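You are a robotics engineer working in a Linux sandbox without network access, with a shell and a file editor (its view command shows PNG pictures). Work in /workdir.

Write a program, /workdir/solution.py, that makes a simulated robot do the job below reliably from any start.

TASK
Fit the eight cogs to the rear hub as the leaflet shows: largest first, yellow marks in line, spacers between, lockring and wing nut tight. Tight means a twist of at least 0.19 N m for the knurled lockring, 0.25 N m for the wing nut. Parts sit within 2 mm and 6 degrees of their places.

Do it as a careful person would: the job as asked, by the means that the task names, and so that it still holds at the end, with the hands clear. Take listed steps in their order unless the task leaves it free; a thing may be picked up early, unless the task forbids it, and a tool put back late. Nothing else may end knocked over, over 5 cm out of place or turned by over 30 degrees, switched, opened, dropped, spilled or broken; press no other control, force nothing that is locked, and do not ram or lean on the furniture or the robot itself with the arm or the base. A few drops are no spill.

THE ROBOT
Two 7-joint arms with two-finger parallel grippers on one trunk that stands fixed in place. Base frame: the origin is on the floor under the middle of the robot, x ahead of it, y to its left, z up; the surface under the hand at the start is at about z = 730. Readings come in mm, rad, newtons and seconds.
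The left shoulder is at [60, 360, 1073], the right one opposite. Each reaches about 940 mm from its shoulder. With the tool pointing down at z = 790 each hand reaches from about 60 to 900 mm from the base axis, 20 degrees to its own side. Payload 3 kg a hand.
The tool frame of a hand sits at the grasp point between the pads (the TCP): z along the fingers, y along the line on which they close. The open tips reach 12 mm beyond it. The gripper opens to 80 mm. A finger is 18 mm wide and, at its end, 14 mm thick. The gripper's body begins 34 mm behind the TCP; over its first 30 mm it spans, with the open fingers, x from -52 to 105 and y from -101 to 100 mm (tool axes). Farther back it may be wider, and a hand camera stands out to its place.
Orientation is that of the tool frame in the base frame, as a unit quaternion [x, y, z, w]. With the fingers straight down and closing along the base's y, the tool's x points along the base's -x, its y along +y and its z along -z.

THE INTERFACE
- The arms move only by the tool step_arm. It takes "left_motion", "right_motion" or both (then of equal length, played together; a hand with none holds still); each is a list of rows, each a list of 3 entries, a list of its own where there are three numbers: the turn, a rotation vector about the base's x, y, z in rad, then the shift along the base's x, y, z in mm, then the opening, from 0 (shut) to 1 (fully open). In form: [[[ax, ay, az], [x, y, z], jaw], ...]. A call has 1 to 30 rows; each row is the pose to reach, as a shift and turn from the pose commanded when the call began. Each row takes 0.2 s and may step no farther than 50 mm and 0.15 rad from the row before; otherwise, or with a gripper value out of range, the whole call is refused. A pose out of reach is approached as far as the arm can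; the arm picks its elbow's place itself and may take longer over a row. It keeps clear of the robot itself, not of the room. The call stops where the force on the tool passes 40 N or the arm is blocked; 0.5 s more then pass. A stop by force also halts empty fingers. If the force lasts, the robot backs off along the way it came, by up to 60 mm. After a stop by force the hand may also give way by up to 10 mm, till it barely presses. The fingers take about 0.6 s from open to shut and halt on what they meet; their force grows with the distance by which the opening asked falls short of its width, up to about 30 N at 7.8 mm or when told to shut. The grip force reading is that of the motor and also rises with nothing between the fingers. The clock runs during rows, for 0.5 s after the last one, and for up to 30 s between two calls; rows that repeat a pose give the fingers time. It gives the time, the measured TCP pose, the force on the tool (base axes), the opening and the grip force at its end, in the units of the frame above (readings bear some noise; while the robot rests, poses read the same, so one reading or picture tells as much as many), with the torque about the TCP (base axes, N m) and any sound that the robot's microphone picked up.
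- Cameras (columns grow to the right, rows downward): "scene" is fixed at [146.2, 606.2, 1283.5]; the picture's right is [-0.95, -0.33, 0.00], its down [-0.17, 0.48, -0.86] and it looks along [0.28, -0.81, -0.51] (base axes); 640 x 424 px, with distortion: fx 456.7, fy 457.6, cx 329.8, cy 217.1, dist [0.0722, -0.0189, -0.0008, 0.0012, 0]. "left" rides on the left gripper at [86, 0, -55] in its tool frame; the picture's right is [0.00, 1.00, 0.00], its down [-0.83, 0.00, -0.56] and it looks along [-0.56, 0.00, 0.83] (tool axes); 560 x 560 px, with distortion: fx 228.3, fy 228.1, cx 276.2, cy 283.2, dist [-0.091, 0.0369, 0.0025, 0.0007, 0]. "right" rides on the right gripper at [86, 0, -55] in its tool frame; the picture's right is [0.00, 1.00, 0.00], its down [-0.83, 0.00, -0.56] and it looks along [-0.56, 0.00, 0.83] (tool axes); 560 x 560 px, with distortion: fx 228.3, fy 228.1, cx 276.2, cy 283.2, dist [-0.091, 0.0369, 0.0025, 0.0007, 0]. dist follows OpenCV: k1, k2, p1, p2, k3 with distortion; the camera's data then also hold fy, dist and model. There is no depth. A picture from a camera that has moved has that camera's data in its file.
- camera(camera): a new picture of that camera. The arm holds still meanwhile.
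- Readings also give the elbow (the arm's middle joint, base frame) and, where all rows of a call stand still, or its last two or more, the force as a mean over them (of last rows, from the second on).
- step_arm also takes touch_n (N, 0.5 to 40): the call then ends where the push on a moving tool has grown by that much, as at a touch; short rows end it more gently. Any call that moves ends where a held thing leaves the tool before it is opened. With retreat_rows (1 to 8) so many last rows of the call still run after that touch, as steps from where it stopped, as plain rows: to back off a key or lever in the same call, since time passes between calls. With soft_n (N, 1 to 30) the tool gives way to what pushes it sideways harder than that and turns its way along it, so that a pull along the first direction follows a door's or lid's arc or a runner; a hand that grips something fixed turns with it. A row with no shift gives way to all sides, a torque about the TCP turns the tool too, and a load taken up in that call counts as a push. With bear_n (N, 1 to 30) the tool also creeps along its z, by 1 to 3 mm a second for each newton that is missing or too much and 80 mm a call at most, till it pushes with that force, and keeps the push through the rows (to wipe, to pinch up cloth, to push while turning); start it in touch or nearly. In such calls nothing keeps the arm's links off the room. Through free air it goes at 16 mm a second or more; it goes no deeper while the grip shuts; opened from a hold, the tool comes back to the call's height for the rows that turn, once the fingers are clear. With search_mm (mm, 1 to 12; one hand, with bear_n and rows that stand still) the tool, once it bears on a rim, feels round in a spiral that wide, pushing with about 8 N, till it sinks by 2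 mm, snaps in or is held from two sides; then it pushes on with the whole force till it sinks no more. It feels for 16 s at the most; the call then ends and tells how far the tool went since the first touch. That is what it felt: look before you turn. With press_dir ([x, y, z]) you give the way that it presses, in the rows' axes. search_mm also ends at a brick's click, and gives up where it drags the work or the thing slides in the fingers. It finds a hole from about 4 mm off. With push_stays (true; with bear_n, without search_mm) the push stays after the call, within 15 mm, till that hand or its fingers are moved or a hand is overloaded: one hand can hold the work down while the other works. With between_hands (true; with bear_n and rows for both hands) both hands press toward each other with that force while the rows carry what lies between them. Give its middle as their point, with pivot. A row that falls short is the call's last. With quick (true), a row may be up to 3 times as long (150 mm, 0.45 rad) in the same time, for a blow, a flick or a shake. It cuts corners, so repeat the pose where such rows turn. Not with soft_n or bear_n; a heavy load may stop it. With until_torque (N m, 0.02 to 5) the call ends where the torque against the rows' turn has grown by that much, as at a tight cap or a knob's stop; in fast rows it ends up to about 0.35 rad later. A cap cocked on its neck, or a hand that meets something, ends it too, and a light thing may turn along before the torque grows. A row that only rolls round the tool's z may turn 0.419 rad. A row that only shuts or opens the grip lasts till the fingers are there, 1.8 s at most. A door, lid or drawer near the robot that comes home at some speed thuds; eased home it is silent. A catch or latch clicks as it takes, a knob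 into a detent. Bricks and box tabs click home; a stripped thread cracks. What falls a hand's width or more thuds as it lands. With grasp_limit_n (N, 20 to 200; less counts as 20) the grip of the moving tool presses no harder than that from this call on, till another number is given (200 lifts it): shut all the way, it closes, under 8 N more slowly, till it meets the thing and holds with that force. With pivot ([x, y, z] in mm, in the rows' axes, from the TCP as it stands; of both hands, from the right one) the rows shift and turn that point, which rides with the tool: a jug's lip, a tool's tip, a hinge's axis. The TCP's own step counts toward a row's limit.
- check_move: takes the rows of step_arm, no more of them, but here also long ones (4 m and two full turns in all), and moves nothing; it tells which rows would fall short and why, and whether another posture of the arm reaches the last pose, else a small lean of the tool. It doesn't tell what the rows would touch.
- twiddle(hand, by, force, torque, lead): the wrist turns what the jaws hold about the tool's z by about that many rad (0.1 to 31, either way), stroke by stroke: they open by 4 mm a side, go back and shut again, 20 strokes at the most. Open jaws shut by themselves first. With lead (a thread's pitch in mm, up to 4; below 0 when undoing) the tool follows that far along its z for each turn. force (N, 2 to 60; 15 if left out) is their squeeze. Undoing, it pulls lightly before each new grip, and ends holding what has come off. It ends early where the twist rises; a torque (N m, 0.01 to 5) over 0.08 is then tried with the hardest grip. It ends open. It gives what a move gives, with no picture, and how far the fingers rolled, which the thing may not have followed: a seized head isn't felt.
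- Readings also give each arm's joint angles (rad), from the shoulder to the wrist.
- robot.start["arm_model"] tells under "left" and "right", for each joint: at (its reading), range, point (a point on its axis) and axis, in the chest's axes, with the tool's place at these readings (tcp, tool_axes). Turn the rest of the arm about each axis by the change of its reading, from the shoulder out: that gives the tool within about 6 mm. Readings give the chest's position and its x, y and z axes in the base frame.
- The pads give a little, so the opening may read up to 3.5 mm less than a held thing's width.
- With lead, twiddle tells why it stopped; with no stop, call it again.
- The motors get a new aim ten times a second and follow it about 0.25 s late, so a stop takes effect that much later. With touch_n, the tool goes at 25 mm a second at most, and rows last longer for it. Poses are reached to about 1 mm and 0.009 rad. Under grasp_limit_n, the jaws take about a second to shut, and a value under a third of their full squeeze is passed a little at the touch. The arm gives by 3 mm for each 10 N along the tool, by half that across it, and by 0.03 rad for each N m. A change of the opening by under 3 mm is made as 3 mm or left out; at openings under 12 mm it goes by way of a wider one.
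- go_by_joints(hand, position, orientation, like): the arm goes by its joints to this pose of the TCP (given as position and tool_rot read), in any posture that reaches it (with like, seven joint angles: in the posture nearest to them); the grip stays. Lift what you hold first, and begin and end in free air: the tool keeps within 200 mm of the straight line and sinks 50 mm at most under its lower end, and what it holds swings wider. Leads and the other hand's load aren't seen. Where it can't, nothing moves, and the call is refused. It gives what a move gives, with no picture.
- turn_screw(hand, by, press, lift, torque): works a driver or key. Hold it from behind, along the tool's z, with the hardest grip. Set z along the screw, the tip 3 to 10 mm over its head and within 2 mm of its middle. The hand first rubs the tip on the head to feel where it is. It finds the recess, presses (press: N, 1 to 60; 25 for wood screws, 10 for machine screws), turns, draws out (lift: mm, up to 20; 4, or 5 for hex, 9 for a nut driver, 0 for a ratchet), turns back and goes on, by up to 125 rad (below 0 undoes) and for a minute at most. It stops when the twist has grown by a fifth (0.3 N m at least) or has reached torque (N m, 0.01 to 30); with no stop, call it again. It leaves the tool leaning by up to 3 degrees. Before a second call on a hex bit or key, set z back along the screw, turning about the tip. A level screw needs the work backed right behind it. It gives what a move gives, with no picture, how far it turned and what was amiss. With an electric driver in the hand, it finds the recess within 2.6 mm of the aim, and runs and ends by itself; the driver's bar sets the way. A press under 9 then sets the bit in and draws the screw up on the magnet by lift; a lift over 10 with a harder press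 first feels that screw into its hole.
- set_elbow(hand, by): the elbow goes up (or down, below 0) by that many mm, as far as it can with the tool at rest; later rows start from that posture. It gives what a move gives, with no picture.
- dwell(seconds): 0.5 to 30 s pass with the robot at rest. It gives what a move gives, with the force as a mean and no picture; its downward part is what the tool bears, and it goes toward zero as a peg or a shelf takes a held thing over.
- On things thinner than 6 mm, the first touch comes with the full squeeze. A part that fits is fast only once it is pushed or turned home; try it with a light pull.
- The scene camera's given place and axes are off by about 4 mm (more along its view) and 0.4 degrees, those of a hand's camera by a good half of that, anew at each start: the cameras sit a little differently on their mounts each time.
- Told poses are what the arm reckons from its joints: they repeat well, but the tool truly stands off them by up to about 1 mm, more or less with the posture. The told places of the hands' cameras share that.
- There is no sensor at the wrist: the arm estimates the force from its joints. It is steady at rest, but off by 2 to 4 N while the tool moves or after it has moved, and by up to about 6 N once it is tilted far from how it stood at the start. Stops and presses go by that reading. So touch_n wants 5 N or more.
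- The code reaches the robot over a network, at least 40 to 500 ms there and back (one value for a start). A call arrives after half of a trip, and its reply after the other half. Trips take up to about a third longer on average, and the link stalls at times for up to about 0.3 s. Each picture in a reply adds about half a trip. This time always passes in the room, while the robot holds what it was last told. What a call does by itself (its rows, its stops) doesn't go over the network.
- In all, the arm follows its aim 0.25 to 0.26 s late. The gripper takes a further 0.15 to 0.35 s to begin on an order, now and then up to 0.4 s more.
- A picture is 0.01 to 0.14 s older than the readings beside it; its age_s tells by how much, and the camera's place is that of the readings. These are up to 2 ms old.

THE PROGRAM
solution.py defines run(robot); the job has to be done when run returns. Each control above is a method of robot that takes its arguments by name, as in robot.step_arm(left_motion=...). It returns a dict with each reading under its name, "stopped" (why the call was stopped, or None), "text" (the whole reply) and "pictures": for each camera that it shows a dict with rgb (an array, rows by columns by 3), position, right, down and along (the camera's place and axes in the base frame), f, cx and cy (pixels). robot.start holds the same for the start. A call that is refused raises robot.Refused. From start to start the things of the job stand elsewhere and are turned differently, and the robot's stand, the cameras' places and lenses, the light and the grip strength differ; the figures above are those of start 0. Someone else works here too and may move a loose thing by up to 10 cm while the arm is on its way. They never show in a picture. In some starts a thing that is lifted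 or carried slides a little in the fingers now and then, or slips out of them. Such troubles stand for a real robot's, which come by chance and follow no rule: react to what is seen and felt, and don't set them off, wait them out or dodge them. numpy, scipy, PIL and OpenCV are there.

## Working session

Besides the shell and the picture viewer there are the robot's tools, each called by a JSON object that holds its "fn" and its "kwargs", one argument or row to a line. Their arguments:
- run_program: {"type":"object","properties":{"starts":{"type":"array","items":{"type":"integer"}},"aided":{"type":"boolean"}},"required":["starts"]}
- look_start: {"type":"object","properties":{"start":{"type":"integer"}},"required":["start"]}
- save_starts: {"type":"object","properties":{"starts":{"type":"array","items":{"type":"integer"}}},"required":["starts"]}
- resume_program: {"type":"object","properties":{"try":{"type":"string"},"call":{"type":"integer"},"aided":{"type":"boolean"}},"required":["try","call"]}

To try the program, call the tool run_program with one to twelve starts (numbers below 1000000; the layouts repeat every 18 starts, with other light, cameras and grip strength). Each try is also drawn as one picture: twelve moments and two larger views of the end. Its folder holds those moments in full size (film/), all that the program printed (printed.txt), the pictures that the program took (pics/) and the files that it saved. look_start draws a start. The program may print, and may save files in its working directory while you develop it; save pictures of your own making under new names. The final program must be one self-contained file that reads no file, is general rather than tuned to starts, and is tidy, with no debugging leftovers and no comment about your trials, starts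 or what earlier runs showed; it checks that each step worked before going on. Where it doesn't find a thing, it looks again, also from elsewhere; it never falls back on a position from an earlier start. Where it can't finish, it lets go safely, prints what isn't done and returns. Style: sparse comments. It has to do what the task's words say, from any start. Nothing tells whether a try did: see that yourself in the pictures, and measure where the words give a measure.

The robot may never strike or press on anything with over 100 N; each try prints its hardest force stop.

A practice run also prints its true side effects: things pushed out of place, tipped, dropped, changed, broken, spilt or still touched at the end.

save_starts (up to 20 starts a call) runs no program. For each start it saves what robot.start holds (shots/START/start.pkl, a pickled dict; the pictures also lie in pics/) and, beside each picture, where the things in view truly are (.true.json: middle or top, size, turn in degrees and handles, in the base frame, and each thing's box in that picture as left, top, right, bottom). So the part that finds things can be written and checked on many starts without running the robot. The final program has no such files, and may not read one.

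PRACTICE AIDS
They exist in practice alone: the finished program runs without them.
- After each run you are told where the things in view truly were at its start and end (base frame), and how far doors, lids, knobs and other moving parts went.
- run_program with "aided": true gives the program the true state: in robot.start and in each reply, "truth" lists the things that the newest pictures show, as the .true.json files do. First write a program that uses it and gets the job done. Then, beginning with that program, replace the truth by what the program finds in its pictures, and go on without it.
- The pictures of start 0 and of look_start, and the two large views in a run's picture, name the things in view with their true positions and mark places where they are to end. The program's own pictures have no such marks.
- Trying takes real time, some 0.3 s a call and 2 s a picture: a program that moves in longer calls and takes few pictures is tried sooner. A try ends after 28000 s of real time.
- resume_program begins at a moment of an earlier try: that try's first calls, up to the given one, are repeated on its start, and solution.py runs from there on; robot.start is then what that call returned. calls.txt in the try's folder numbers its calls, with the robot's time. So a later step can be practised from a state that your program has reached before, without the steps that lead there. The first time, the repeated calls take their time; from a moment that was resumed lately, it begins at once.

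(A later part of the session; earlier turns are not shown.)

```bash
cd /workdir; cat src/f_job.py
```

```text
# ---------------------------------------------------------------- the job

SIDEWAYS = aim(90, -90, 90)  # the right hand, level, with one finger above the other


class Job:
    def __init__(self, robot):
        self.robot = robot
        self.left, self.right = self.arms = Arm(robot, 'left'), Arm(robot, 'right')
        self.busy = self.right
        self.hub = self.mat = self.leaflet = None
        self.places, self.clarity = {}, {}
        self.supports, self.mounted, self.duds = [], [], []
        self.turns, self.put_on = 0.0, False  # of the part taken last
        self.lost_at, self.bar = self.right.tool.p, CLEAR

    def other(self, arm):
        return self.right if arm is self.left else self.left

    # ---- looking

    def go(self, arm, goal, pace=45.0):
        """Travel, with the other hand out of the way."""
        self.busy, other = arm, self.other(arm)
        aside = goal.p[1] + 290 * other.sign
        if (aside - other.tool.p[1]) * other.sign > 10:
            other.travel(Pose([self.hub.p[0], aside, CRUISE + 30], other.tool.R))
        arm.travel(goal, pace)

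    def look(self, arm):
        view = arm.look()
        view.solids = hub_solids(self.hub, self.mounted)
        return view

    def look_down(self, x, y, z):
        arm = self.left if y > self.hub.p[1] else self.right
        self.go(arm, arm.drawn_in(Pose([x, y, z], aim(0, 34))))
        return self.look(arm)

    def survey(self):
        for x, y in ((570, 210), (480, 150), (640, 260)):
            views = []
            for arm in self.arms:
                arm.reach(Pose([x, y * arm.sign - 40, TABLE + 310], aim(0, 34)), rest=2)
                picture = arm.picture()
                arm.eye.calibrate([picture, self.robot.start['pictures'][arm.side]], arm.width)
                views.append(arm.eye.view(picture, arm.tool, arm.width))
            self.hub = Pose(hub_spot(views, WORKSPACE))
            for arm, view in zip(self.arms, views):
                arm.eye.mat[:] = mat_tint([view], self.hub.p)
            self.mat = mat_area(views)
            if self.find_stripe():
                break
        else:
            raise Setback('the hub was not found')
        closer = [self.look_down(self.hub.p[0] + 50, self.hub.p[1] + y, CRUISE - 20) for y in (-100, -280, 100, 300)]
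        self.leaflet = leaflet_foot(views + closer, self.mat)
        self.take_stock(closer, WORKSPACE, ORDER)
        self.search([part for part in ORDER if part not in self.places])
        spacers = [self.places.pop(part) for part in SPACERS if part in self.places]
        self.places.update(zip(SPACERS, sorted(spacers, key=lambda pose: apart(pose.p, self.hub.p))))
        self.clarity.update({part: 1.0 for part in SPACERS})
        self.supports = [solid for part, pose in self.places.items() if abs(pose.p[2] - part.stand) < 1
                         for solid in part.support(pose)]

    def find_stripe(self):
        for arm, yaw in ((self.right, 0), (self.right, 120), (self.left, -120)):
            self.go(arm, Pose(raised(self.hub.p, CRUISE), aim(yaw)))
            view = self.look(arm)
            if not self.spot_hub([view], 12):
                return False
            share, stripe = max(bearing(view, YELLOW, self.hub, (17,), z)[::-1] for z in (-10, -17, -24))
            if share > 0.025:
                turns = [Pose(self.hub.p, turn(Z, stripe + off)) for off in span(8, 2)]
                self.hub = hunt([view], BLOCK, turns, np.zeros((1, 3)))
                return self.spot_hub([view])
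        return False

    def spot_hub(self, views, reach=3, newest=()):
        """Bring the hub's pose up to date from the first view, and refine it with all."""
        steps, mounted = span(reach, 1 + reach // 50), [*self.mounted, *newest]
        whole, edges = hub_edges(mounted, coarse=True), hub_edges(mounted)
        hub = hunt(views[:1], whole, [self.hub], lattice(steps, steps, [0]))
        for view in views:
            view.solids = hub_solids(hub, mounted)
        block = fit(views[:1], BLOCK, hub, (2, 2, 0, 0, 0, 2))
        if agreement(views[0], BLOCK, block) > 0.4:
            hub = Pose(hub.p, block.R)
        hub = fit(views, edges, Pose(raised(hub.p, FREEHUB_TOP), hub.R), (2, 2, 0.5 * (len(views) > 1), 0, 0, 0))
        if max(agreement(view, outline, hub) for view in views for outline in (whole, edges)) < 0.33:
            return False
        self.hub = hub
        return True

    def could_rest(self, part, pose):
        """Whether there is something under a part at that height."""
        if part.splined and (askew(pose) or pose.p[2] > part.stand + 4):
            return True
        x, y, _ = abs(self.hub.inverse().place(pose.p))
        on_mat = all(low < at < high for at, (low, high) in zip(pose.p, self.mat))
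        floor = BLOCK_TOP if x < 45 and y < 60 else MAT if on_mat else TABLE
        heights = [floor + part.height / 2] + [part.stand] * (floor == MAT)
        return min(abs(pose.p[2] - z) for z in heights) < 1

    def take_stock(self, views, area, parts, fallen=False):
        """Note where these parts lie."""
        area = overlap(area, self.mat, 28)
        claims = [(min(self.clarity[part], 0.6), part, pose) for part, pose in self.places.items() if part not in parts]
        seen = {}
        for part in parts:
            kind = SPACERS[0] if part in SPACERS else part
            if kind not in seen:
                seen[kind] = sightings(views, kind, area, fallen)
            shunned = [(self.hub.p, 30)] + [(p, 10) for dud, p in self.duds if dud is part]
            shunned += [(pose.p, 14) for _, other, pose in claims if other in SPACERS and other not in parts]
            claims += [(quality, part, pose) for quality, pose in seen[kind]
                       if quality > self.bar and self.could_rest(part, pose)
                       and all(apart(pose.p, p) > reach for p, reach in shunned)]
        settled = allot(claims)
        self.clarity = {part: quality for part, (quality, _) in settled.items()}
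        self.places = {part: pose for part, (_, pose) in settled.items()}

    def search(self, parts):
        """Look over the whole mat from lower down, beginning where a thing was lost, till these parts are found."""
        (near, far), (first, last) = self.mat
        stations = lattice((near + 110, far - 50), np.linspace(first + 80, last - 80, 4))
        likeliest = np.clip(self.lost_at[:2] + [40, 0], stations[0], stations[-1])
        for x, middle in sorted([likeliest, *stations], key=lambda station: apart(station, likeliest)):
            parts = [part for part in parts if part not in self.places]
            if not parts:
                return
            views = []
            for y in (middle - 40, middle + 40):
                low = apart((x, y), self.hub.p) > 150 or abs(y - self.hub.p[1]) > 130
                views.append(self.look_down(x, y, TABLE + 140 if low else CRUISE - 20))
            self.take_stock(views, around((x - 40, middle), 150), parts, fallen=True)

    # ---- taking a part

    def solids(self, part):
        hub = [(centre, radius, top) for centre, radius, _, top in hub_solids(self.hub, self.mounted)]
        block = [(p, 24, BLOCK_TOP) for p in self.hub.place(lattice((-25, 0, 25), (-40, -13, 13, 40), [0]))]
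        others = [solid for other, pose in self.places.items() if other is not part for solid in other.bulk(pose)]
        return hub + block + others + self.supports

    def choose(self, part, pose, tried):
        solids = self.solids(part)

        def awkwardness(grip):
            place = over_hub(grip.arm, part, grip.held, self.hub, part.entry)
            if part.width > OPEN:
                return abs(wrap(lean_and_yaw(place.R)[1] + 90)) / 5
            across = (pose.p[1] - self.hub.p[1]) * grip.arm.sign < 0
            rank = part.holds.index(grip.choice[1]) if grip.choice[1] in part.holds else 0
            return (strain(grip.arm, grip.tool) + strain(grip.arm, place) + 3 * across + rank + grip.bend / 3
                    + 0.5 * (grip.choice[2] < 0) + 4 * sum(map(grip.likeness, tried)))

        arms = [self.left] if part.width > OPEN else self.arms
        best, least = None, np.inf
        for cost, grip in sorted(((awkwardness(grip), grip) for arm in arms for grip in grips(arm, part, pose)),
                                 key=lambda item: item[0]):
            if cost < least:
                cost += (np.maximum(7 - grip.gaps(solids, self.leaflet), 0) ** 2).sum() / 5
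                best, least = (grip, cost) if cost < least else (best, least)
        return best if best.gaps(solids, self.leaflet).min() > -2 else None

    def approach(self, part, tried):
        """Hover over a part and see it from close; the grip for it."""
        for _ in range(6):
            if part not in self.places:
                self.search([part])
            if part not in self.places:
                self.duds = []
                raise Missing('it was not found')
            expected = self.places[part]
            grip = self.choose(part, expected, tried)
            if grip is None:
                self.duds.append((part, self.places.pop(part).p))
                continue
            arm = grip.arm
            arm.jaw = grip.jaw
            tried.append(grip)
            self.go(arm, Pose(raised(grip.tool.p + grip.slide, expected.p[2] + 52), grip.tool.R))
            view = self.look(arm)
            quality, pose = pin_down(view, part, expected, 4)
            if quality > self.bar:
                self.places[part] = pose
                yaw = min(part.grip_yaws(pose), key=lambda a: abs(wrap(a - expected.yaw - grip.choice[0])))
                final = Grip(arm, part, pose, yaw, *grip.choice[1:])
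                if angle_between(final.tool.R, grip.tool.R) < 12:
                    return final
            else:
                self.lost_at = expected.p
                self.take_stock([view], around(expected.p, 120), [part], fallen=True)
                if part not in self.places:
                    self.duds.append((part, expected.p))
            tried.pop()
        raise Setback('it was not where it seemed to be')

    def take(self, part, grip):
        arm, forked = grip.arm, part.width > OPEN
        short = arm.touch(grip.tool.moved(grip.slide))
        if grip.slide.any() and short < 2.5:
            arm.settle(grip.tool.moved(grip.slide))
            short = arm.touch(grip.tool, 3)
        if short > 2.5:
            raise Setback('the fingers met something beside it')
        if forked:
            arm.grip(75)
        else:
            arm.shut()
            if abs(arm.width - part.width + 0.7) > 1.8:
                arm.grip(grip.jaw)
                raise Setback('the fingers did not close on it')
        held = Pose(grip.held.p * [1, 0, 1] + forked * 2.4 * Z, grip.held.R)
        del self.places[part]
        self.turns, self.put_on = 0.0, False
        arm.reach(arm.tool.moved((85 if arm.tool.p[2] > FLANGE_TOP else 16) * Z), pace=2 if forked else 5)
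        return held

    # ---- putting it on

    def in_hand(self, view, part, guess, tool):
        """The pose of a held part, which may have slid or swung between the pads; None if it doesn't show."""
        spin, swing = 3 * bool(part.teeth), 24 * part.splined
        steady = fit([view], part.outline, guess, (2, 2, 0.05, 0, 0, spin))
        swings = [Pose(guess.p, turn(tool.R[:, 1], angle) @ guess.R) for angle in span(swing, 4)]
        slid = hunt([view], part.outline, swings, lattice(span(6, 1.5), [0], span(6, 1.5)) @ tool.R.T)
        slid = fit([view], part.outline, slid, (2, 2, 2, swing / 8, swing / 8, spin))
        doubt = 0.12 if part.radius > 15 else 0.3  # the distance of a small thing is hard to tell
        if part.quality(view, slid) - doubt > max(part.quality(view, steady), 0.12):
            return part.face_on(view, slid) if part.teeth else slid
        return steady if part.quality(view, steady) > 0.25 else None

    def line_up(self, arm, part, held):
        """Bring a held part right over the axle; its pose in the hand."""
        views = []
        for back in (70, 0):
            goal = over_hub(arm, part, held, self.hub, AXLE_TOP + 18 + part.height / 2)
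            goal = goal.moved(back * behind(goal.R))
            if back:
                self.go(arm, goal, 15 if part.width > OPEN else 45)
            else:
                arm.reach(goal, 15, rest=2)
            view = self.look(arm)
            view.solids = []
            pose = self.in_hand(view, part, arm.tool @ held, arm.tool)
            if pose is None and not abs(arm.width - part.width) < 3:
                raise Setback('it is no longer in the hand')
            pose = pose or arm.tool @ held
            held = arm.tool.inverse() @ pose
            hide(view, part, pose)
            views.append(view)
            if not any(self.spot_hub(views, reach) for reach in (3, 20, 110)):
                raise Setback('the hub was not seen')
        return held

    def thread_on(self, arm, part, held, line_up):
        """Feel a held part onto the hub and lower it as far as the hand can go."""
        for twist in (0, 1.5, -1.5, 3, -3):
            held = line_up(arm, part, held)
            hub = Pose(self.hub.p, turn(Z, twist) @ self.hub.R)
            start = over_hub(arm, part, held, hub, part.entry + 2.5 + hub.p[2] - FREEHUB_TOP)
            if arm.touch(start) < 4:
                arm.settle(start)
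                arm.feel()
                if self.deep_enough(arm, part, held):
                    return held
            arm.reach(Pose(raised(arm.tool.p, start.p[2] + 12), arm.tool.R), pace=5)
        raise Setback('it would not go on')

    def deep_enough(self, arm, part, held):
        middle = (arm.tool @ held).p
        deepest = part.seat + 7.5 if part.stroke else part.entry - (2.6 if part.splined else 10)
        return middle[2] - self.hub.p[2] + FREEHUB_TOP < deepest and apart(middle, self.hub.p) < 8

    def hand_over(self, part, held):
        """The widest cog rides in the left hand's fork till the right hand has pinched its rim."""
        giver, taker = self.arms
        held = self.line_up(giver, part, held)
        if giver.touch(over_hub(giver, part, held, self.hub, FREEHUB_TOP + 16)) > 2.5:
            raise Setback('it caught on the axle')
        pinch = Pose((giver.tool @ held).p - 35 * Y + 0.5 * Z, SIDEWAYS)
        taker.jaw = 24
        taker.reach(Pose(raised(self.hub.p - 220 * Y, CRUISE), SIDEWAYS))
        taker.reach(pinch.moved(-55 * Y), rest=1)
        if taker.touch(pinch) < 3:
            taker.grip(0)
            if 0.6 < taker.width < 4:
                return taker.tool.inverse() @ giver.tool @ held
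        self.unpinch()
        raise Setback('the other hand missed it')

    def lower_pinched(self, part, held):
        giver, taker = self.arms
        giver.grip(OPEN)
        giver.reach(giver.tool.moved(-1.5 * Z))
        giver.reach(giver.tool.moved(40 * Y), pace=5)
        giver.reach(giver.tool.moved(60 * Y + 65 * Z))
        giver.reach(Pose(raised(self.hub.p + 80 * Y, CRUISE - 10), aim(90, 34)))
        giver.reach(Pose(raised(self.hub.p + 50 * Y, AXLE_TOP + 20), aim(90, 34)), rest=2)
        try:
            self.thread_on(taker, part, held, self.watch_pinched)
            taker.reach(Pose(raised(taker.tool.p, FREEHUB_TOP - 6), SIDEWAYS), pace=3)
        finally:
            self.unpinch()

    def unpinch(self):
        arm = self.right
        arm.grip(30)
        arm.reach(arm.tool.moved(-32 * Y), pace=5)
        arm.reach(arm.tool.moved(-40 * Y + 50 * Z))
        arm.reach(Pose(raised(self.hub.p - 220 * Y, CRUISE + 40), SIDEWAYS))
        arm.reach(Pose(arm.tool.p, aim(0)))

    def watch_pinched(self, arm, part, held):
        view = self.look(self.left)
        view.solids = []
        view.blank(arm.tool.place(finger_points(0, 4)))
        pose = self.in_hand(view, part, arm.tool @ held, arm.tool)
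        if pose is None:
            raise Setback('it is no longer in the hand')
        hide(view, part, pose)
        self.spot_hub([view])
        return arm.tool.inverse() @ pose

    def screw_down(self, arm, part, held):
        """Turn a threaded part home stroke by stroke, going down with its 1 mm pitch."""
        if lean(arm.tool.R @ DOWN) > 2:
            over = (arm.tool @ held).p + part.holds[0][1] * Z
            arm.grip(part.clear)
            arm.reach(Pose(over, aim(lean_and_yaw(arm.tool.R)[1])), pace=5, rest=1)
        top, begun = arm.tool.p[2], self.turns
        while self.turns < begun + 10:
            if arm.roll_left() < 1:
                if lean(arm.tool.R @ DOWN) > 0.9:
                    arm.play([(-lean_and_yaw(arm.tool.R)[0], np.zeros(3))])
                height = max(top - (self.turns - begun), part.lowest)
                arm.roll(-part.stroke, part.clear, sink=arm.tool.p[2] - height)
            by = np.clip(2 * np.pi * (5 - self.turns), part.late_stroke, part.stroke)
            free, twist = self.stroke(arm, part, min(by, arm.roll_left()), **part.running)
            if (self.turns > 6.6 or twist > 0.2 or not free) and self.nip_up(arm, part):
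                self.put_on = True
                return
        raise Setback('it does not get tight')

    def stroke(self, arm, part, by, **options):
        """Grip, turn and let go; whether the turn ran to its end, and the twist that was held then."""
        start, left = arm.tool.p, arm.roll_left()
        try:
            free = arm.roll(by, 0, **options)
        finally:
            self.turns += max(left - arm.roll_left(), 0.2) / (2 * np.pi)
        if abs(arm.width - part.width) > 3 or np.linalg.norm(arm.tool.p - start) > 6:
            raise Setback('the fingers lost their hold on it')
        return free, arm.let_go(part.clear)

    def nip_up(self, arm, part):
        """Short turns with no stop, since a stop springs back and loosens; whether the part is tight."""
        twists = []
        while len(twists) < 3 or len(twists) < 7 and max(twists[-2:]) > 0.12:
            if arm.roll_left() < 0.2:
                arm.roll(-part.stroke, part.clear)
            twists.append(self.stroke(arm, part, 0.2, rate=0.05)[1])
            if len(twists) > 1 and min(twists[-1], np.mean(twists[-2:])) > part.twist:
                print(f'{part.name}: tight at {np.mean(twists[-2:]):.2f} N m')
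                return True
        return False

    def put_back(self, part, grip):
        arm = grip.arm
        arm.rise(CRUISE - 15, pace=15)
        self.go(arm, grip.tool.moved(25 * Z), 15)
        arm.touch(grip.tool)
        arm.grip(grip.jaw)
        arm.touch(arm.tool.moved(grip.slide), 3)
        self.places[part] = grip.tool @ grip.held

    def mount(self, part, tried):
        grip = self.approach(part, tried)
        arm, held, forked = grip.arm, self.take(part, grip), part.width > OPEN
        try:
            held = self.hand_over(part, held) if forked else self.thread_on(arm, part, held, self.line_up)
        except Setback:
            if forked or arm.width > part.width - 4:
                self.put_back(part, grip)
            raise
        if forked:
            self.lower_pinched(part, held)
        elif part.stroke:
            self.screw_down(arm, part, held)
        else:
            arm.move(arm.tool.moved(Z))
            arm.grip(arm.width + 10)
        self.put_on = True
        arm.rise(CRUISE - 15)

    # ---- checking

    def look_at_hub(self, arm, part):
        arm.jaw = OPEN
        beside = raised(self.hub.p + 125 * arm.sign * Y, max(part.seat, FREEHUB_TOP) + 25)
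        self.go(arm, Pose(beside, aim(90 * arm.sign, 34)))
        view = self.look(arm)
        if not (part.stroke and self.spot_hub([view], 12, [part])):
            any(self.spot_hub([view], reach) for reach in (3, 20))
        view.solids = hub_solids(self.hub, self.mounted)
        return view

    def see_on_hub(self, arm, part):
        """Look at the hub from the side; the part's pose on it, or None."""
        view = self.look_at_hub(arm, part)
        play = 2 * part.splined
        seat = Pose(raised(self.hub.p, part.seat), self.hub.R)
        tilts = [Pose(seat.p, sloping(side, 9) @ seat.R) for side in range(0, 360, 45) if play]
        heights = np.arange(-2, max(part.entry - part.seat, 6) + 2, 0.5)
        pose = hunt([view], part.outline, [seat] + tilts, lattice(span(1.5, 1.5), [0], heights))
        pose = fit([view], part.outline, pose, (1, 0.3, 2, play, play, 0))
        return part.face_on(view, pose) if part.quality(view, pose) > part.plain else None

    def lies_on_top(self, part):
        """Whether a cog or spacer is caught on top of the freehub. If so, it can be taken from there."""
        if not part.splined:
            return False
        views = [self.look_at_hub(arm, part) for arm in (self.busy, self.other(self.busy))]
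        quality, pose = hanging(views, part, self.hub)
        if quality < self.bar or pose.p[2] < part.entry - 2 and apart(pose.p, self.hub.p) < 3:
            return False
        self.places[part], self.clarity[part] = pose if askew(pose) else Pose(pose.p, turn(Z, pose.yaw)), quality
        return True

    def tap_down(self, part, pose):
        """Press on the high side of a wide cog that hangs askew on the splines."""
        high = -level(pose.R[:, 2])
        arm = self.left if high[1] > 0 else self.right
        spot, R = self.hub.p + 36 * high, aim(np.clip(heading(high) * arm.sign, 30, 120) * arm.sign, 34)
        arm.jaw = 0
        self.go(arm, Pose(raised(spot, pose.p[2] + 32), R))
        arm.touch(Pose(raised(spot, part.seat + 19), R))
        arm.rise(CRUISE - 15)

    def screw_further(self, part, pose):
        arm = self.busy
        tool = Pose(raised(pose.p, max(pose.p[2] + part.holds[0][1], part.lowest)), aim(wrap(pose.yaw, 180)))
        arm.jaw = part.clear
        self.go(arm, Pose(raised(tool.p, CRUISE), tool.R))
        arm.touch(tool)
        self.screw_down(arm, part, tool.inverse() @ pose)
        arm.rise(CRUISE - 15)

    def is_on(self, part):
        """Whether a part shows on the hub, from either side. One that sits too high is helped down."""
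        for help_left in (2, 1, 0):
            poses = []
            for arm in (self.busy, self.other(self.busy)):
                poses += filter(None, [self.see_on_hub(arm, part)])
                if poses and poses[-1].p[2] < part.seat + 3.5 and (self.put_on or not part.stroke):
                    return True
                if poses and lean(poses[-1].R) > 5:
                    break
            if not poses:
                return False
            pose = min(poses, key=lambda pose: pose.p[2])
            if part.stroke and not self.turns:
                self.places[part], self.clarity[part] = pose, CLEAR
                return False
            if help_left and part.stroke:
                self.screw_further(part, pose)
            elif help_left and part.radius > 39:
                self.tap_down(part, pose)
            elif not part.stroke and pose.p[2] < part.entry - 2:
                return True  # what merely hangs on the splines goes down under the next part
        self.put_on = False
        raise Setback('it sits too high')

    def fit_part(self, part):
        tried, at_hub, self.put_on, self.bar = [], False, False, CLEAR
        for _ in range(6):
            try:
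                if at_hub and not self.lies_on_top(part) and self.is_on(part):
                    return
                self.mount(part, tried)
                at_hub = True
                if self.is_on(part):
                    return
            except (Setback, self.robot.Refused) as why:
                missing = isinstance(why, Missing)
                if missing and self.put_on:
                    return print(f'{part.name}: put on, but not seen clearly')
                print(f'{part.name}: {why}')
                if missing:
                    self.bar = max(self.bar - 0.06, 0.3)
                elif part in self.places and self.places[part].p[2] > FLANGE_TOP:
                    del self.places[part]
                self.lost_at = self.busy.tool.p
                at_hub = missing or part not in self.places and apart(self.lost_at, self.hub.p) < 140
                self.free_hands()
        raise Setback(f'the {part.name} kept failing')

    def free_hands(self):
        for arm in self.arms:
            arm.grip(OPEN if arm.width > 65 else arm.width + 12)
            arm.move(Pose(raised(arm.tool.p, max(arm.tool.p[2], CRUISE)), arm.tool.R), pace=15)

    def stand_clear(self):
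        self.free_hands()
        for arm in self.arms:
            arm.jaw = OPEN
            arm.move(Pose([480, 300 * arm.sign - 60, CRUISE + 80], aim(0)))


def hide(view, part, pose):
    faces = [-part.height / 2, part.height / 2]
    reach = 28 if part is NUT else part.radius + 1
    hole = pose.place(circle(part.bore - 1.5).points) if part.height < 5 else None
    view.blank(pose.place(np.vstack([circle(reach, z).points for z in faces])), hole)


def run(robot):
    job = Job(robot)
    try:
        job.survey()
        for part in ORDER:
            job.fit_part(part)
            job.mounted.append(part)
        print('All parts are fitted.')
    except (Setback, robot.Refused) as why:
        print(f'Not fitted ({why}):', ', '.join(part.name for part in ORDER if part not in job.mounted))
    job.stand_clear()
```

```bash
cd /workdir; cat src/a_head.py src/d_arm.py src/e_plan.py
```

```text
"""Fit eight cogs, their spacers, the lockring, sleeve, washer and wing nut to a rear hub."""
from functools import cached_property, lru_cache
from itertools import product

import cv2
import numpy as np
from scipy.optimize import linear_sum_assignment
from scipy.spatial.transform import Rotation

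X, Y, Z = np.eye(3)
UPRIGHT = np.eye(3)
DOWN = np.diag([-1.0, 1.0, -1.0])


def turn(axis, degrees):
    return Rotation.from_rotvec(np.radians(degrees) * np.asarray(axis, float)).as_matrix()


def rotvec(R):
    return Rotation.from_matrix(R).as_rotvec()


def sloping(side, degrees):
    """Axes whose z leans toward a side."""
    return turn(turn(Z, side)[:, 1], degrees)


def angle_between(R, other):
    return np.degrees(np.linalg.norm(rotvec(R @ other.T)))


def aim(yaw, tilt=0.0, roll=0.0):
    """Tool axes: fingers down, with the wrist leaning by tilt toward yaw."""
    return turn(Z, yaw) @ turn(Y, tilt) @ DOWN @ turn(Z, roll)


def unit(v):
    return v / (np.linalg.norm(v, axis=-1, keepdims=True) + 1e-12)


def wrap(degrees, period=360.0):
    return (degrees + period / 2) % period - period / 2


def heading(v):
    return np.degrees(np.arctan2(v[1], v[0]))


def lean(R):
    return np.degrees(np.arccos(np.clip(R[2, 2], -1, 1)))


def apart(a, b):
    return float(np.hypot(a[0] - b[0], a[1] - b[1]))


def raised(p, z):
    return np.array([p[0], p[1], z], float)


def lattice(*axes):
    return np.array(list(product(*axes)), float)


def span(half, step):
    return np.arange(-half, half + step / 2, step)


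class Pose:
    def __init__(self, p, R=UPRIGHT):
        self.p, self.R = np.array(p, float), R

    def __matmul__(self, other):
        return Pose(self.p + self.R @ other.p, self.R @ other.R)

    def inverse(self):
        return Pose(-self.p @ self.R, self.R.T)

    def place(self, points):
        return self.p + np.asarray(points, float) @ self.R.T

    def moved(self, shift):
        return Pose(self.p + shift, self.R)

    @property
    def yaw(self):
        return heading(self.R[:, 0])


# ---------------------------------------------------------------- arms

CRUISE = TABLE + 220
FOLDED, STRETCHED = 228.0, 698.0  # the wrist's least and greatest distance from the shoulder
STILL = (np.zeros(3), np.zeros(3))


class Setback(Exception):
    """A step that didn't work."""


class Missing(Setback):
    """A part that is nowhere on the tray."""


def lean_and_yaw(R):
    swing = unit(np.cross(-Z, R[:, 2])) * np.arccos(np.clip(-R[2, 2], -1, 1))
    return swing, heading((Rotation.from_rotvec(-swing).as_matrix() @ R @ DOWN)[:, 0])


class Arm:
    def __init__(self, robot, side):
        self.robot, self.side, self.reply = robot, side, robot.start
        self.sign = 1 if side == 'left' else -1
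        self.shoulder = np.array([60.0, 360 * self.sign, 1073])
        self.roll_range = robot.start['arm_model'][side]['range'][6]
        self.jaw = OPEN
        self.eye = Eye(robot.start['pictures'][side], self.tool)

    def reading(self, name):
        return np.array(self.reply[f'{self.side}_{name}'], float)

    @property
    def tool(self):
        return Pose(self.reading('position'), Rotation.from_quat(self.reading('tool_rot')).as_matrix())

    @property
    def width(self):
        return float(self.reading('width'))

    @property
    def joints(self):
        return self.reading('joint angles')

    def picture(self):
        return self.robot.camera(camera=self.side)['pictures'][self.side]

    def look(self):
        return self.eye.view(self.picture(), self.tool, self.width)

    def outward(self, p):
        return unit((p - self.shoulder) * [1, 1, 0])

    def stretch(self, p, R):
        """How far the wrist is from the shoulder."""
        return np.linalg.norm(p - 207 * R[..., 2] - 88 * self.outward(p) - self.shoulder, axis=-1)

    def eased(self, p, R):
        """Tool axes, leaned outward as far as the wrist needs to stay off the shoulder."""
        for _ in range(4):
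            lack = np.maximum(FOLDED - self.stretch(p, R), 0)[..., None]
            R = Rotation.from_rotvec(np.cross(Z, self.outward(p)) * lack / 207).as_matrix() @ R
        return R

    def drawn_in(self, pose):
        """The pose, or the nearest one that the arm reaches with ease."""
        return pose.moved(-max(self.stretch(pose.p, pose.R) - STRETCHED + 15, 0) * self.outward(pose.p))

    def wrist_roll(self, pose):
        """About where the last joint stands for a pose, in degrees."""
        swing, yaw = lean_and_yaw(pose.R)
        upright = self.sign * (self.unwound(yaw) - heading(pose.p - self.shoulder))
        return upright - 55 * min(np.linalg.norm(swing) / 0.6, 1)

    def unwound(self, yaw):
        return wrap(yaw + 30 * self.sign) - 30 * self.sign

    def way(self, goal, unwind):
        """Places and axes from here to a goal, turning the way round that the last joint allows."""
        start = self.tool
        (swing, yaw), (last_swing, last_yaw) = lean_and_yaw(start.R), lean_and_yaw(goal.R)
        by_joint = heading(start.p - self.shoulder) + self.sign * np.degrees(self.joints[6])
        yaw = by_joint + wrap(yaw - by_joint)
        twist = wrap(last_yaw - yaw)
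        if unwind or abs(twist) > 20:
            twist = self.unwound(last_yaw) - yaw
        t = np.linspace(0, 1, 120)[:, None]
        places = start.p + t * (goal.p - start.p)
        axes = (Rotation.from_rotvec(swing + t * (last_swing - swing))
                * Rotation.from_rotvec(np.radians(yaw + t * twist) * Z)).as_matrix() @ DOWN
        return places, self.eased(places, axes)

    def play(self, steps, **options):
        """Run steps of (turn, shift); False if they were stopped."""
        rows = [[by.tolist(), shift.tolist(), min(self.jaw / OPEN, 1.0)] for by, shift in steps]
        self.reply = self.robot.step_arm(**{f'{self.side}_motion': rows}, **options)
        if 'left the tool' in (self.reply['stopped'] or ''):
            raise Setback('it slipped out of the fingers')
        return not self.reply['stopped']

    def move(self, goal, pace=45.0, rest=0, unwind=False, **options):
        """Go straight to a pose, pace mm to the row; False if stopped on the way."""
        for _ in range(4):
            start = self.tool
            places, axes = self.way(goal, unwind)
            path = np.vstack([np.zeros(6), np.hstack([rotvec(axes @ start.R.T), places - start.p])])
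            turns, shifts = (np.linalg.norm(np.diff(half, axis=0), axis=1) for half in (path[:, :3], path[:, 3:]))
            due = np.hstack([0, np.cumsum(np.maximum(turns / 0.14, shifts / pace) + 1e-9)])
            until = due[due <= 20][-1]
            marks = np.linspace(0, until, int(np.ceil(until)) + 1)[1:]
            steps = [(row[:3], row[3:]) for row in np.stack([np.interp(marks, due, column) for column in path.T], 1)]
            if not self.play(steps + steps[-1:] * rest, **options):
                return False
            if until == due[-1]:
                break
        return True

    def reach(self, goal, pace=45.0, rest=0, unwind=False):
        if not self.move(goal, pace, rest, unwind) or np.linalg.norm(self.tool.p - goal.p) > 8:
            raise Setback('the arm was held up')

    def settle(self, goal):
        if np.linalg.norm(self.tool.p - goal.p) > 0.3:
            self.move(goal, rest=1)

    def rise(self, z, pace=45.0):
        if self.tool.p[2] < z - 2:
            self.reach(Pose(raised(self.tool.p, z), self.tool.R), pace)

    def travel(self, goal, pace=45.0):
        """Go to a pose over the top of everything and come to rest there."""
        far = apart(goal.p, self.tool.p) > 25 or angle_between(goal.R, self.tool.R) > 17
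        low = goal.p[2] < CRUISE - 25
        if far:
            self.rise(np.clip(goal.p[2], CRUISE - 20, CRUISE), pace)
        if far and low:
            self.reach(Pose(raised(goal.p, CRUISE), goal.R), pace, unwind=True)
        self.reach(goal, pace, rest=2, unwind=far and not low)

    def touch(self, goal, pace=5.0):
        """Go to a pose gently; how far short of it the tool stopped."""
        self.move(goal, pace, touch_n=8)
        return float(np.linalg.norm(self.tool.p - goal.p))

    def grip(self, jaw, **options):
        self.jaw = min(jaw, OPEN)
        self.play([STILL] * 3, **options)

    def shut(self):
        self.grip(0, grasp_limit_n=20)
        self.grip(0, grasp_limit_n=200)

    def let_go(self, jaw):
        """Open the fingers; the twist that they held, which is free of the wrist's drift this way."""
        before = self.reading('wrist_torque')[2]
        self.grip(jaw)
        return before - self.reading('wrist_torque')[2]

    def feel(self):
        """Feel for the fit and push down as far as it goes."""
        self.play([STILL] * 3, bear_n=5, search_mm=3, press_dir=[0, 0, -1])

    def roll(self, by, jaw, rate=0.41, sink=0.0, **options):
        """Set the jaws, then roll about the upright, clockwise from above; False if stopped."""
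        self.jaw = jaw
        return self.play([(-t * by * Z, -t * sink * Z) for t in np.linspace(0, 1, int(abs(by) / rate) + 2)], **options)

    def roll_left(self):
        """How far the wrist can still roll clockwise."""
        low, high = self.roll_range
        return (self.joints[6] - low if self.sign > 0 else high - self.joints[6]) - 0.15


# ---------------------------------------------------------------- choosing a grip

LEAFLET_SLOPE = np.radians(65)


def filled(boxes, step):
    return np.vstack([lattice(*(np.linspace(a, b, int(abs(b - a) / step) + 2) for a, b in box)) for box in boxes])


PALM = filled([((-20, 20), (-101, 101), (-34, -106)), ((-27, 27), (-45, 45), (-42, -106)),
               ((-52, -27), (-16, 16), (-45, -80)), ((27, 75), (-12, 12), (-55, -90)),
               ((75, 105), (-22, 22), (-50, -81)), ((-40, 40), (-40, 40), (-110, -180))], 13)


@lru_cache
def finger_points(shut, opened):
    boxes = [((-9, 9), (side * (shut / 2 + near), side * (opened / 2 + far)), z) for side in (-1, 1)
             for near, far, z in ((0, 14.6, (-5.5, 12)), (9, 20, (-13, -6)), (15, 27, (-34, -20)))]
    return filled(boxes, 6)


def level(v):
    return unit(v * [1, 1, 0])


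def behind(R):
    """The level direction from the TCP away from the hand's camera."""
    return level(-R[:, 0] - R[:, 2])


class Grip:
    """A way to take a part: the tool's pose, the opening, and the level shift to come in from."""

    def __init__(self, arm, part, pose, yaw, hold, slide=0.0):
        tilt, rise = hold
        self.arm, self.choice = arm, (yaw - pose.yaw, hold, slide)
        self.jaw = min(part.width + 15, OPEN)
        self.fingers = finger_points(min(part.width, 75), self.jaw)
        slope = sloping(heading(pose.R[:, 2]), lean(pose.R)) if askew(pose) else UPRIGHT
        p, wanted = pose.p + slope @ (rise * Z + tilt / 24 * turn(Z, yaw)[:, 0]), slope @ aim(yaw, tilt)
        R = arm.eased(p, wanted)
        self.bend = angle_between(R, wanted) + max(lean(wanted @ DOWN) - max(tilt, 36), 0)
        floor = min(MAT, pose.p[2] - (part.radius if toppled(pose) else part.height / 2))
        tips = floor + (0.5 if part.height > 5 else -0.5)  # for a thin part they have to brush the mat
        self.tool = Pose(raised(p, max(p[2], tips - (self.fingers @ R[2]).min())), R)
        self.slide = slide * slope @ behind(slope.T @ R)
        self.held = self.tool.inverse() @ pose
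        if toppled(pose) and self.held.R[0, 2] < 0:
            self.held.R = self.held.R @ turn(X, 180)

    def likeness(self, other):
        """0 for another way of holding, 1 for the same way, 3 if from the same side too."""
        same = self.arm is other.arm and self.choice[1:] == other.choice[1:]
        return same * (3 if angle_between(self.tool.R, other.tool.R) < 12 else 1)

    def gaps(self, solids, leaflet):
        """How near the hand comes to each solid, to the mat, and to the leaflet that leans back behind the mat."""
        shifts = [share * self.slide for share in ((0, 0.5, 1) if self.slide.any() else (0,))]
        palm, fingers = (np.vstack([self.tool.place(body) + by for by in shifts]) for body in (PALM, self.fingers))
        points = np.vstack([palm, fingers])
        before = np.interp(points[:, 1], *leaflet) - points[:, 0]
        off_leaflet = before * np.sin(LEAFLET_SLOPE) + (points[:, 2] - TABLE) * np.cos(LEAFLET_SLOPE)
        gaps = [palm[:, 2].min() - MAT, off_leaflet.min()]
        for centre, radius, top in solids:
            low = points[points[:, 2] < top + 10]
            if len(low) and apart(centre, self.tool.p) < 220:
                gaps.append(np.maximum(np.hypot(*(low[:, :2] - centre[:2]).T) - radius, low[:, 2] - top).min())
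        return np.array(gaps)


def grips(arm, part, pose):
    flat = toppled(pose) or pose.p[2] < MAT + 4 and not askew(pose)
    holds = ((0, 0.0),) if flat else part.holds
    if askew(pose) and holds[0][0] > 0:
        holds += ((0, 7.0),)
    slides = (36, -36) if part.width > OPEN else (22, -22) if part.width > OPEN - 5 else (0,)
    yaws = [yaw for yaw in part.grip_yaws(pose) if flat or abs(turn(Z, yaw)[:, 1] @ pose.R[:, 2]) < 0.18]
    return [Grip(arm, part, pose, yaw, hold, slide) for hold, yaw, slide in product(holds, yaws, slides)]


def over_hub(arm, part, held, hub, z):
    """The tool pose that holds a part level over the hub, with its middle at height z."""
    swing, yaw = lean_and_yaw(held.R.T)
    wanted = 90 * arm.sign if np.linalg.norm(swing) > 0.25 else 0
    return Pose(raised(hub.p, z), turn(Z, hub.yaw if part.teeth else wanted - yaw)) @ held.inverse()


def strain(arm, tool):
    """How awkward a pose is for an arm."""
    swing, yaw = lean_and_yaw(tool.R)
    roll = arm.wrist_roll(tool)
    easy = 85 * arm.sign if np.linalg.norm(swing) > 0.25 else 0
    far = max(apart(tool.p, arm.shoulder) - 680, 0) / 10
    taut = np.interp(arm.stretch(tool.p, tool.R) - STRETCHED, (-25, -2, 3), (0, 5, 100))
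    return (wrap(yaw - easy) / 45) ** 2 / 2 + max(roll - 95, -185 - roll, 0) + far + taut
```

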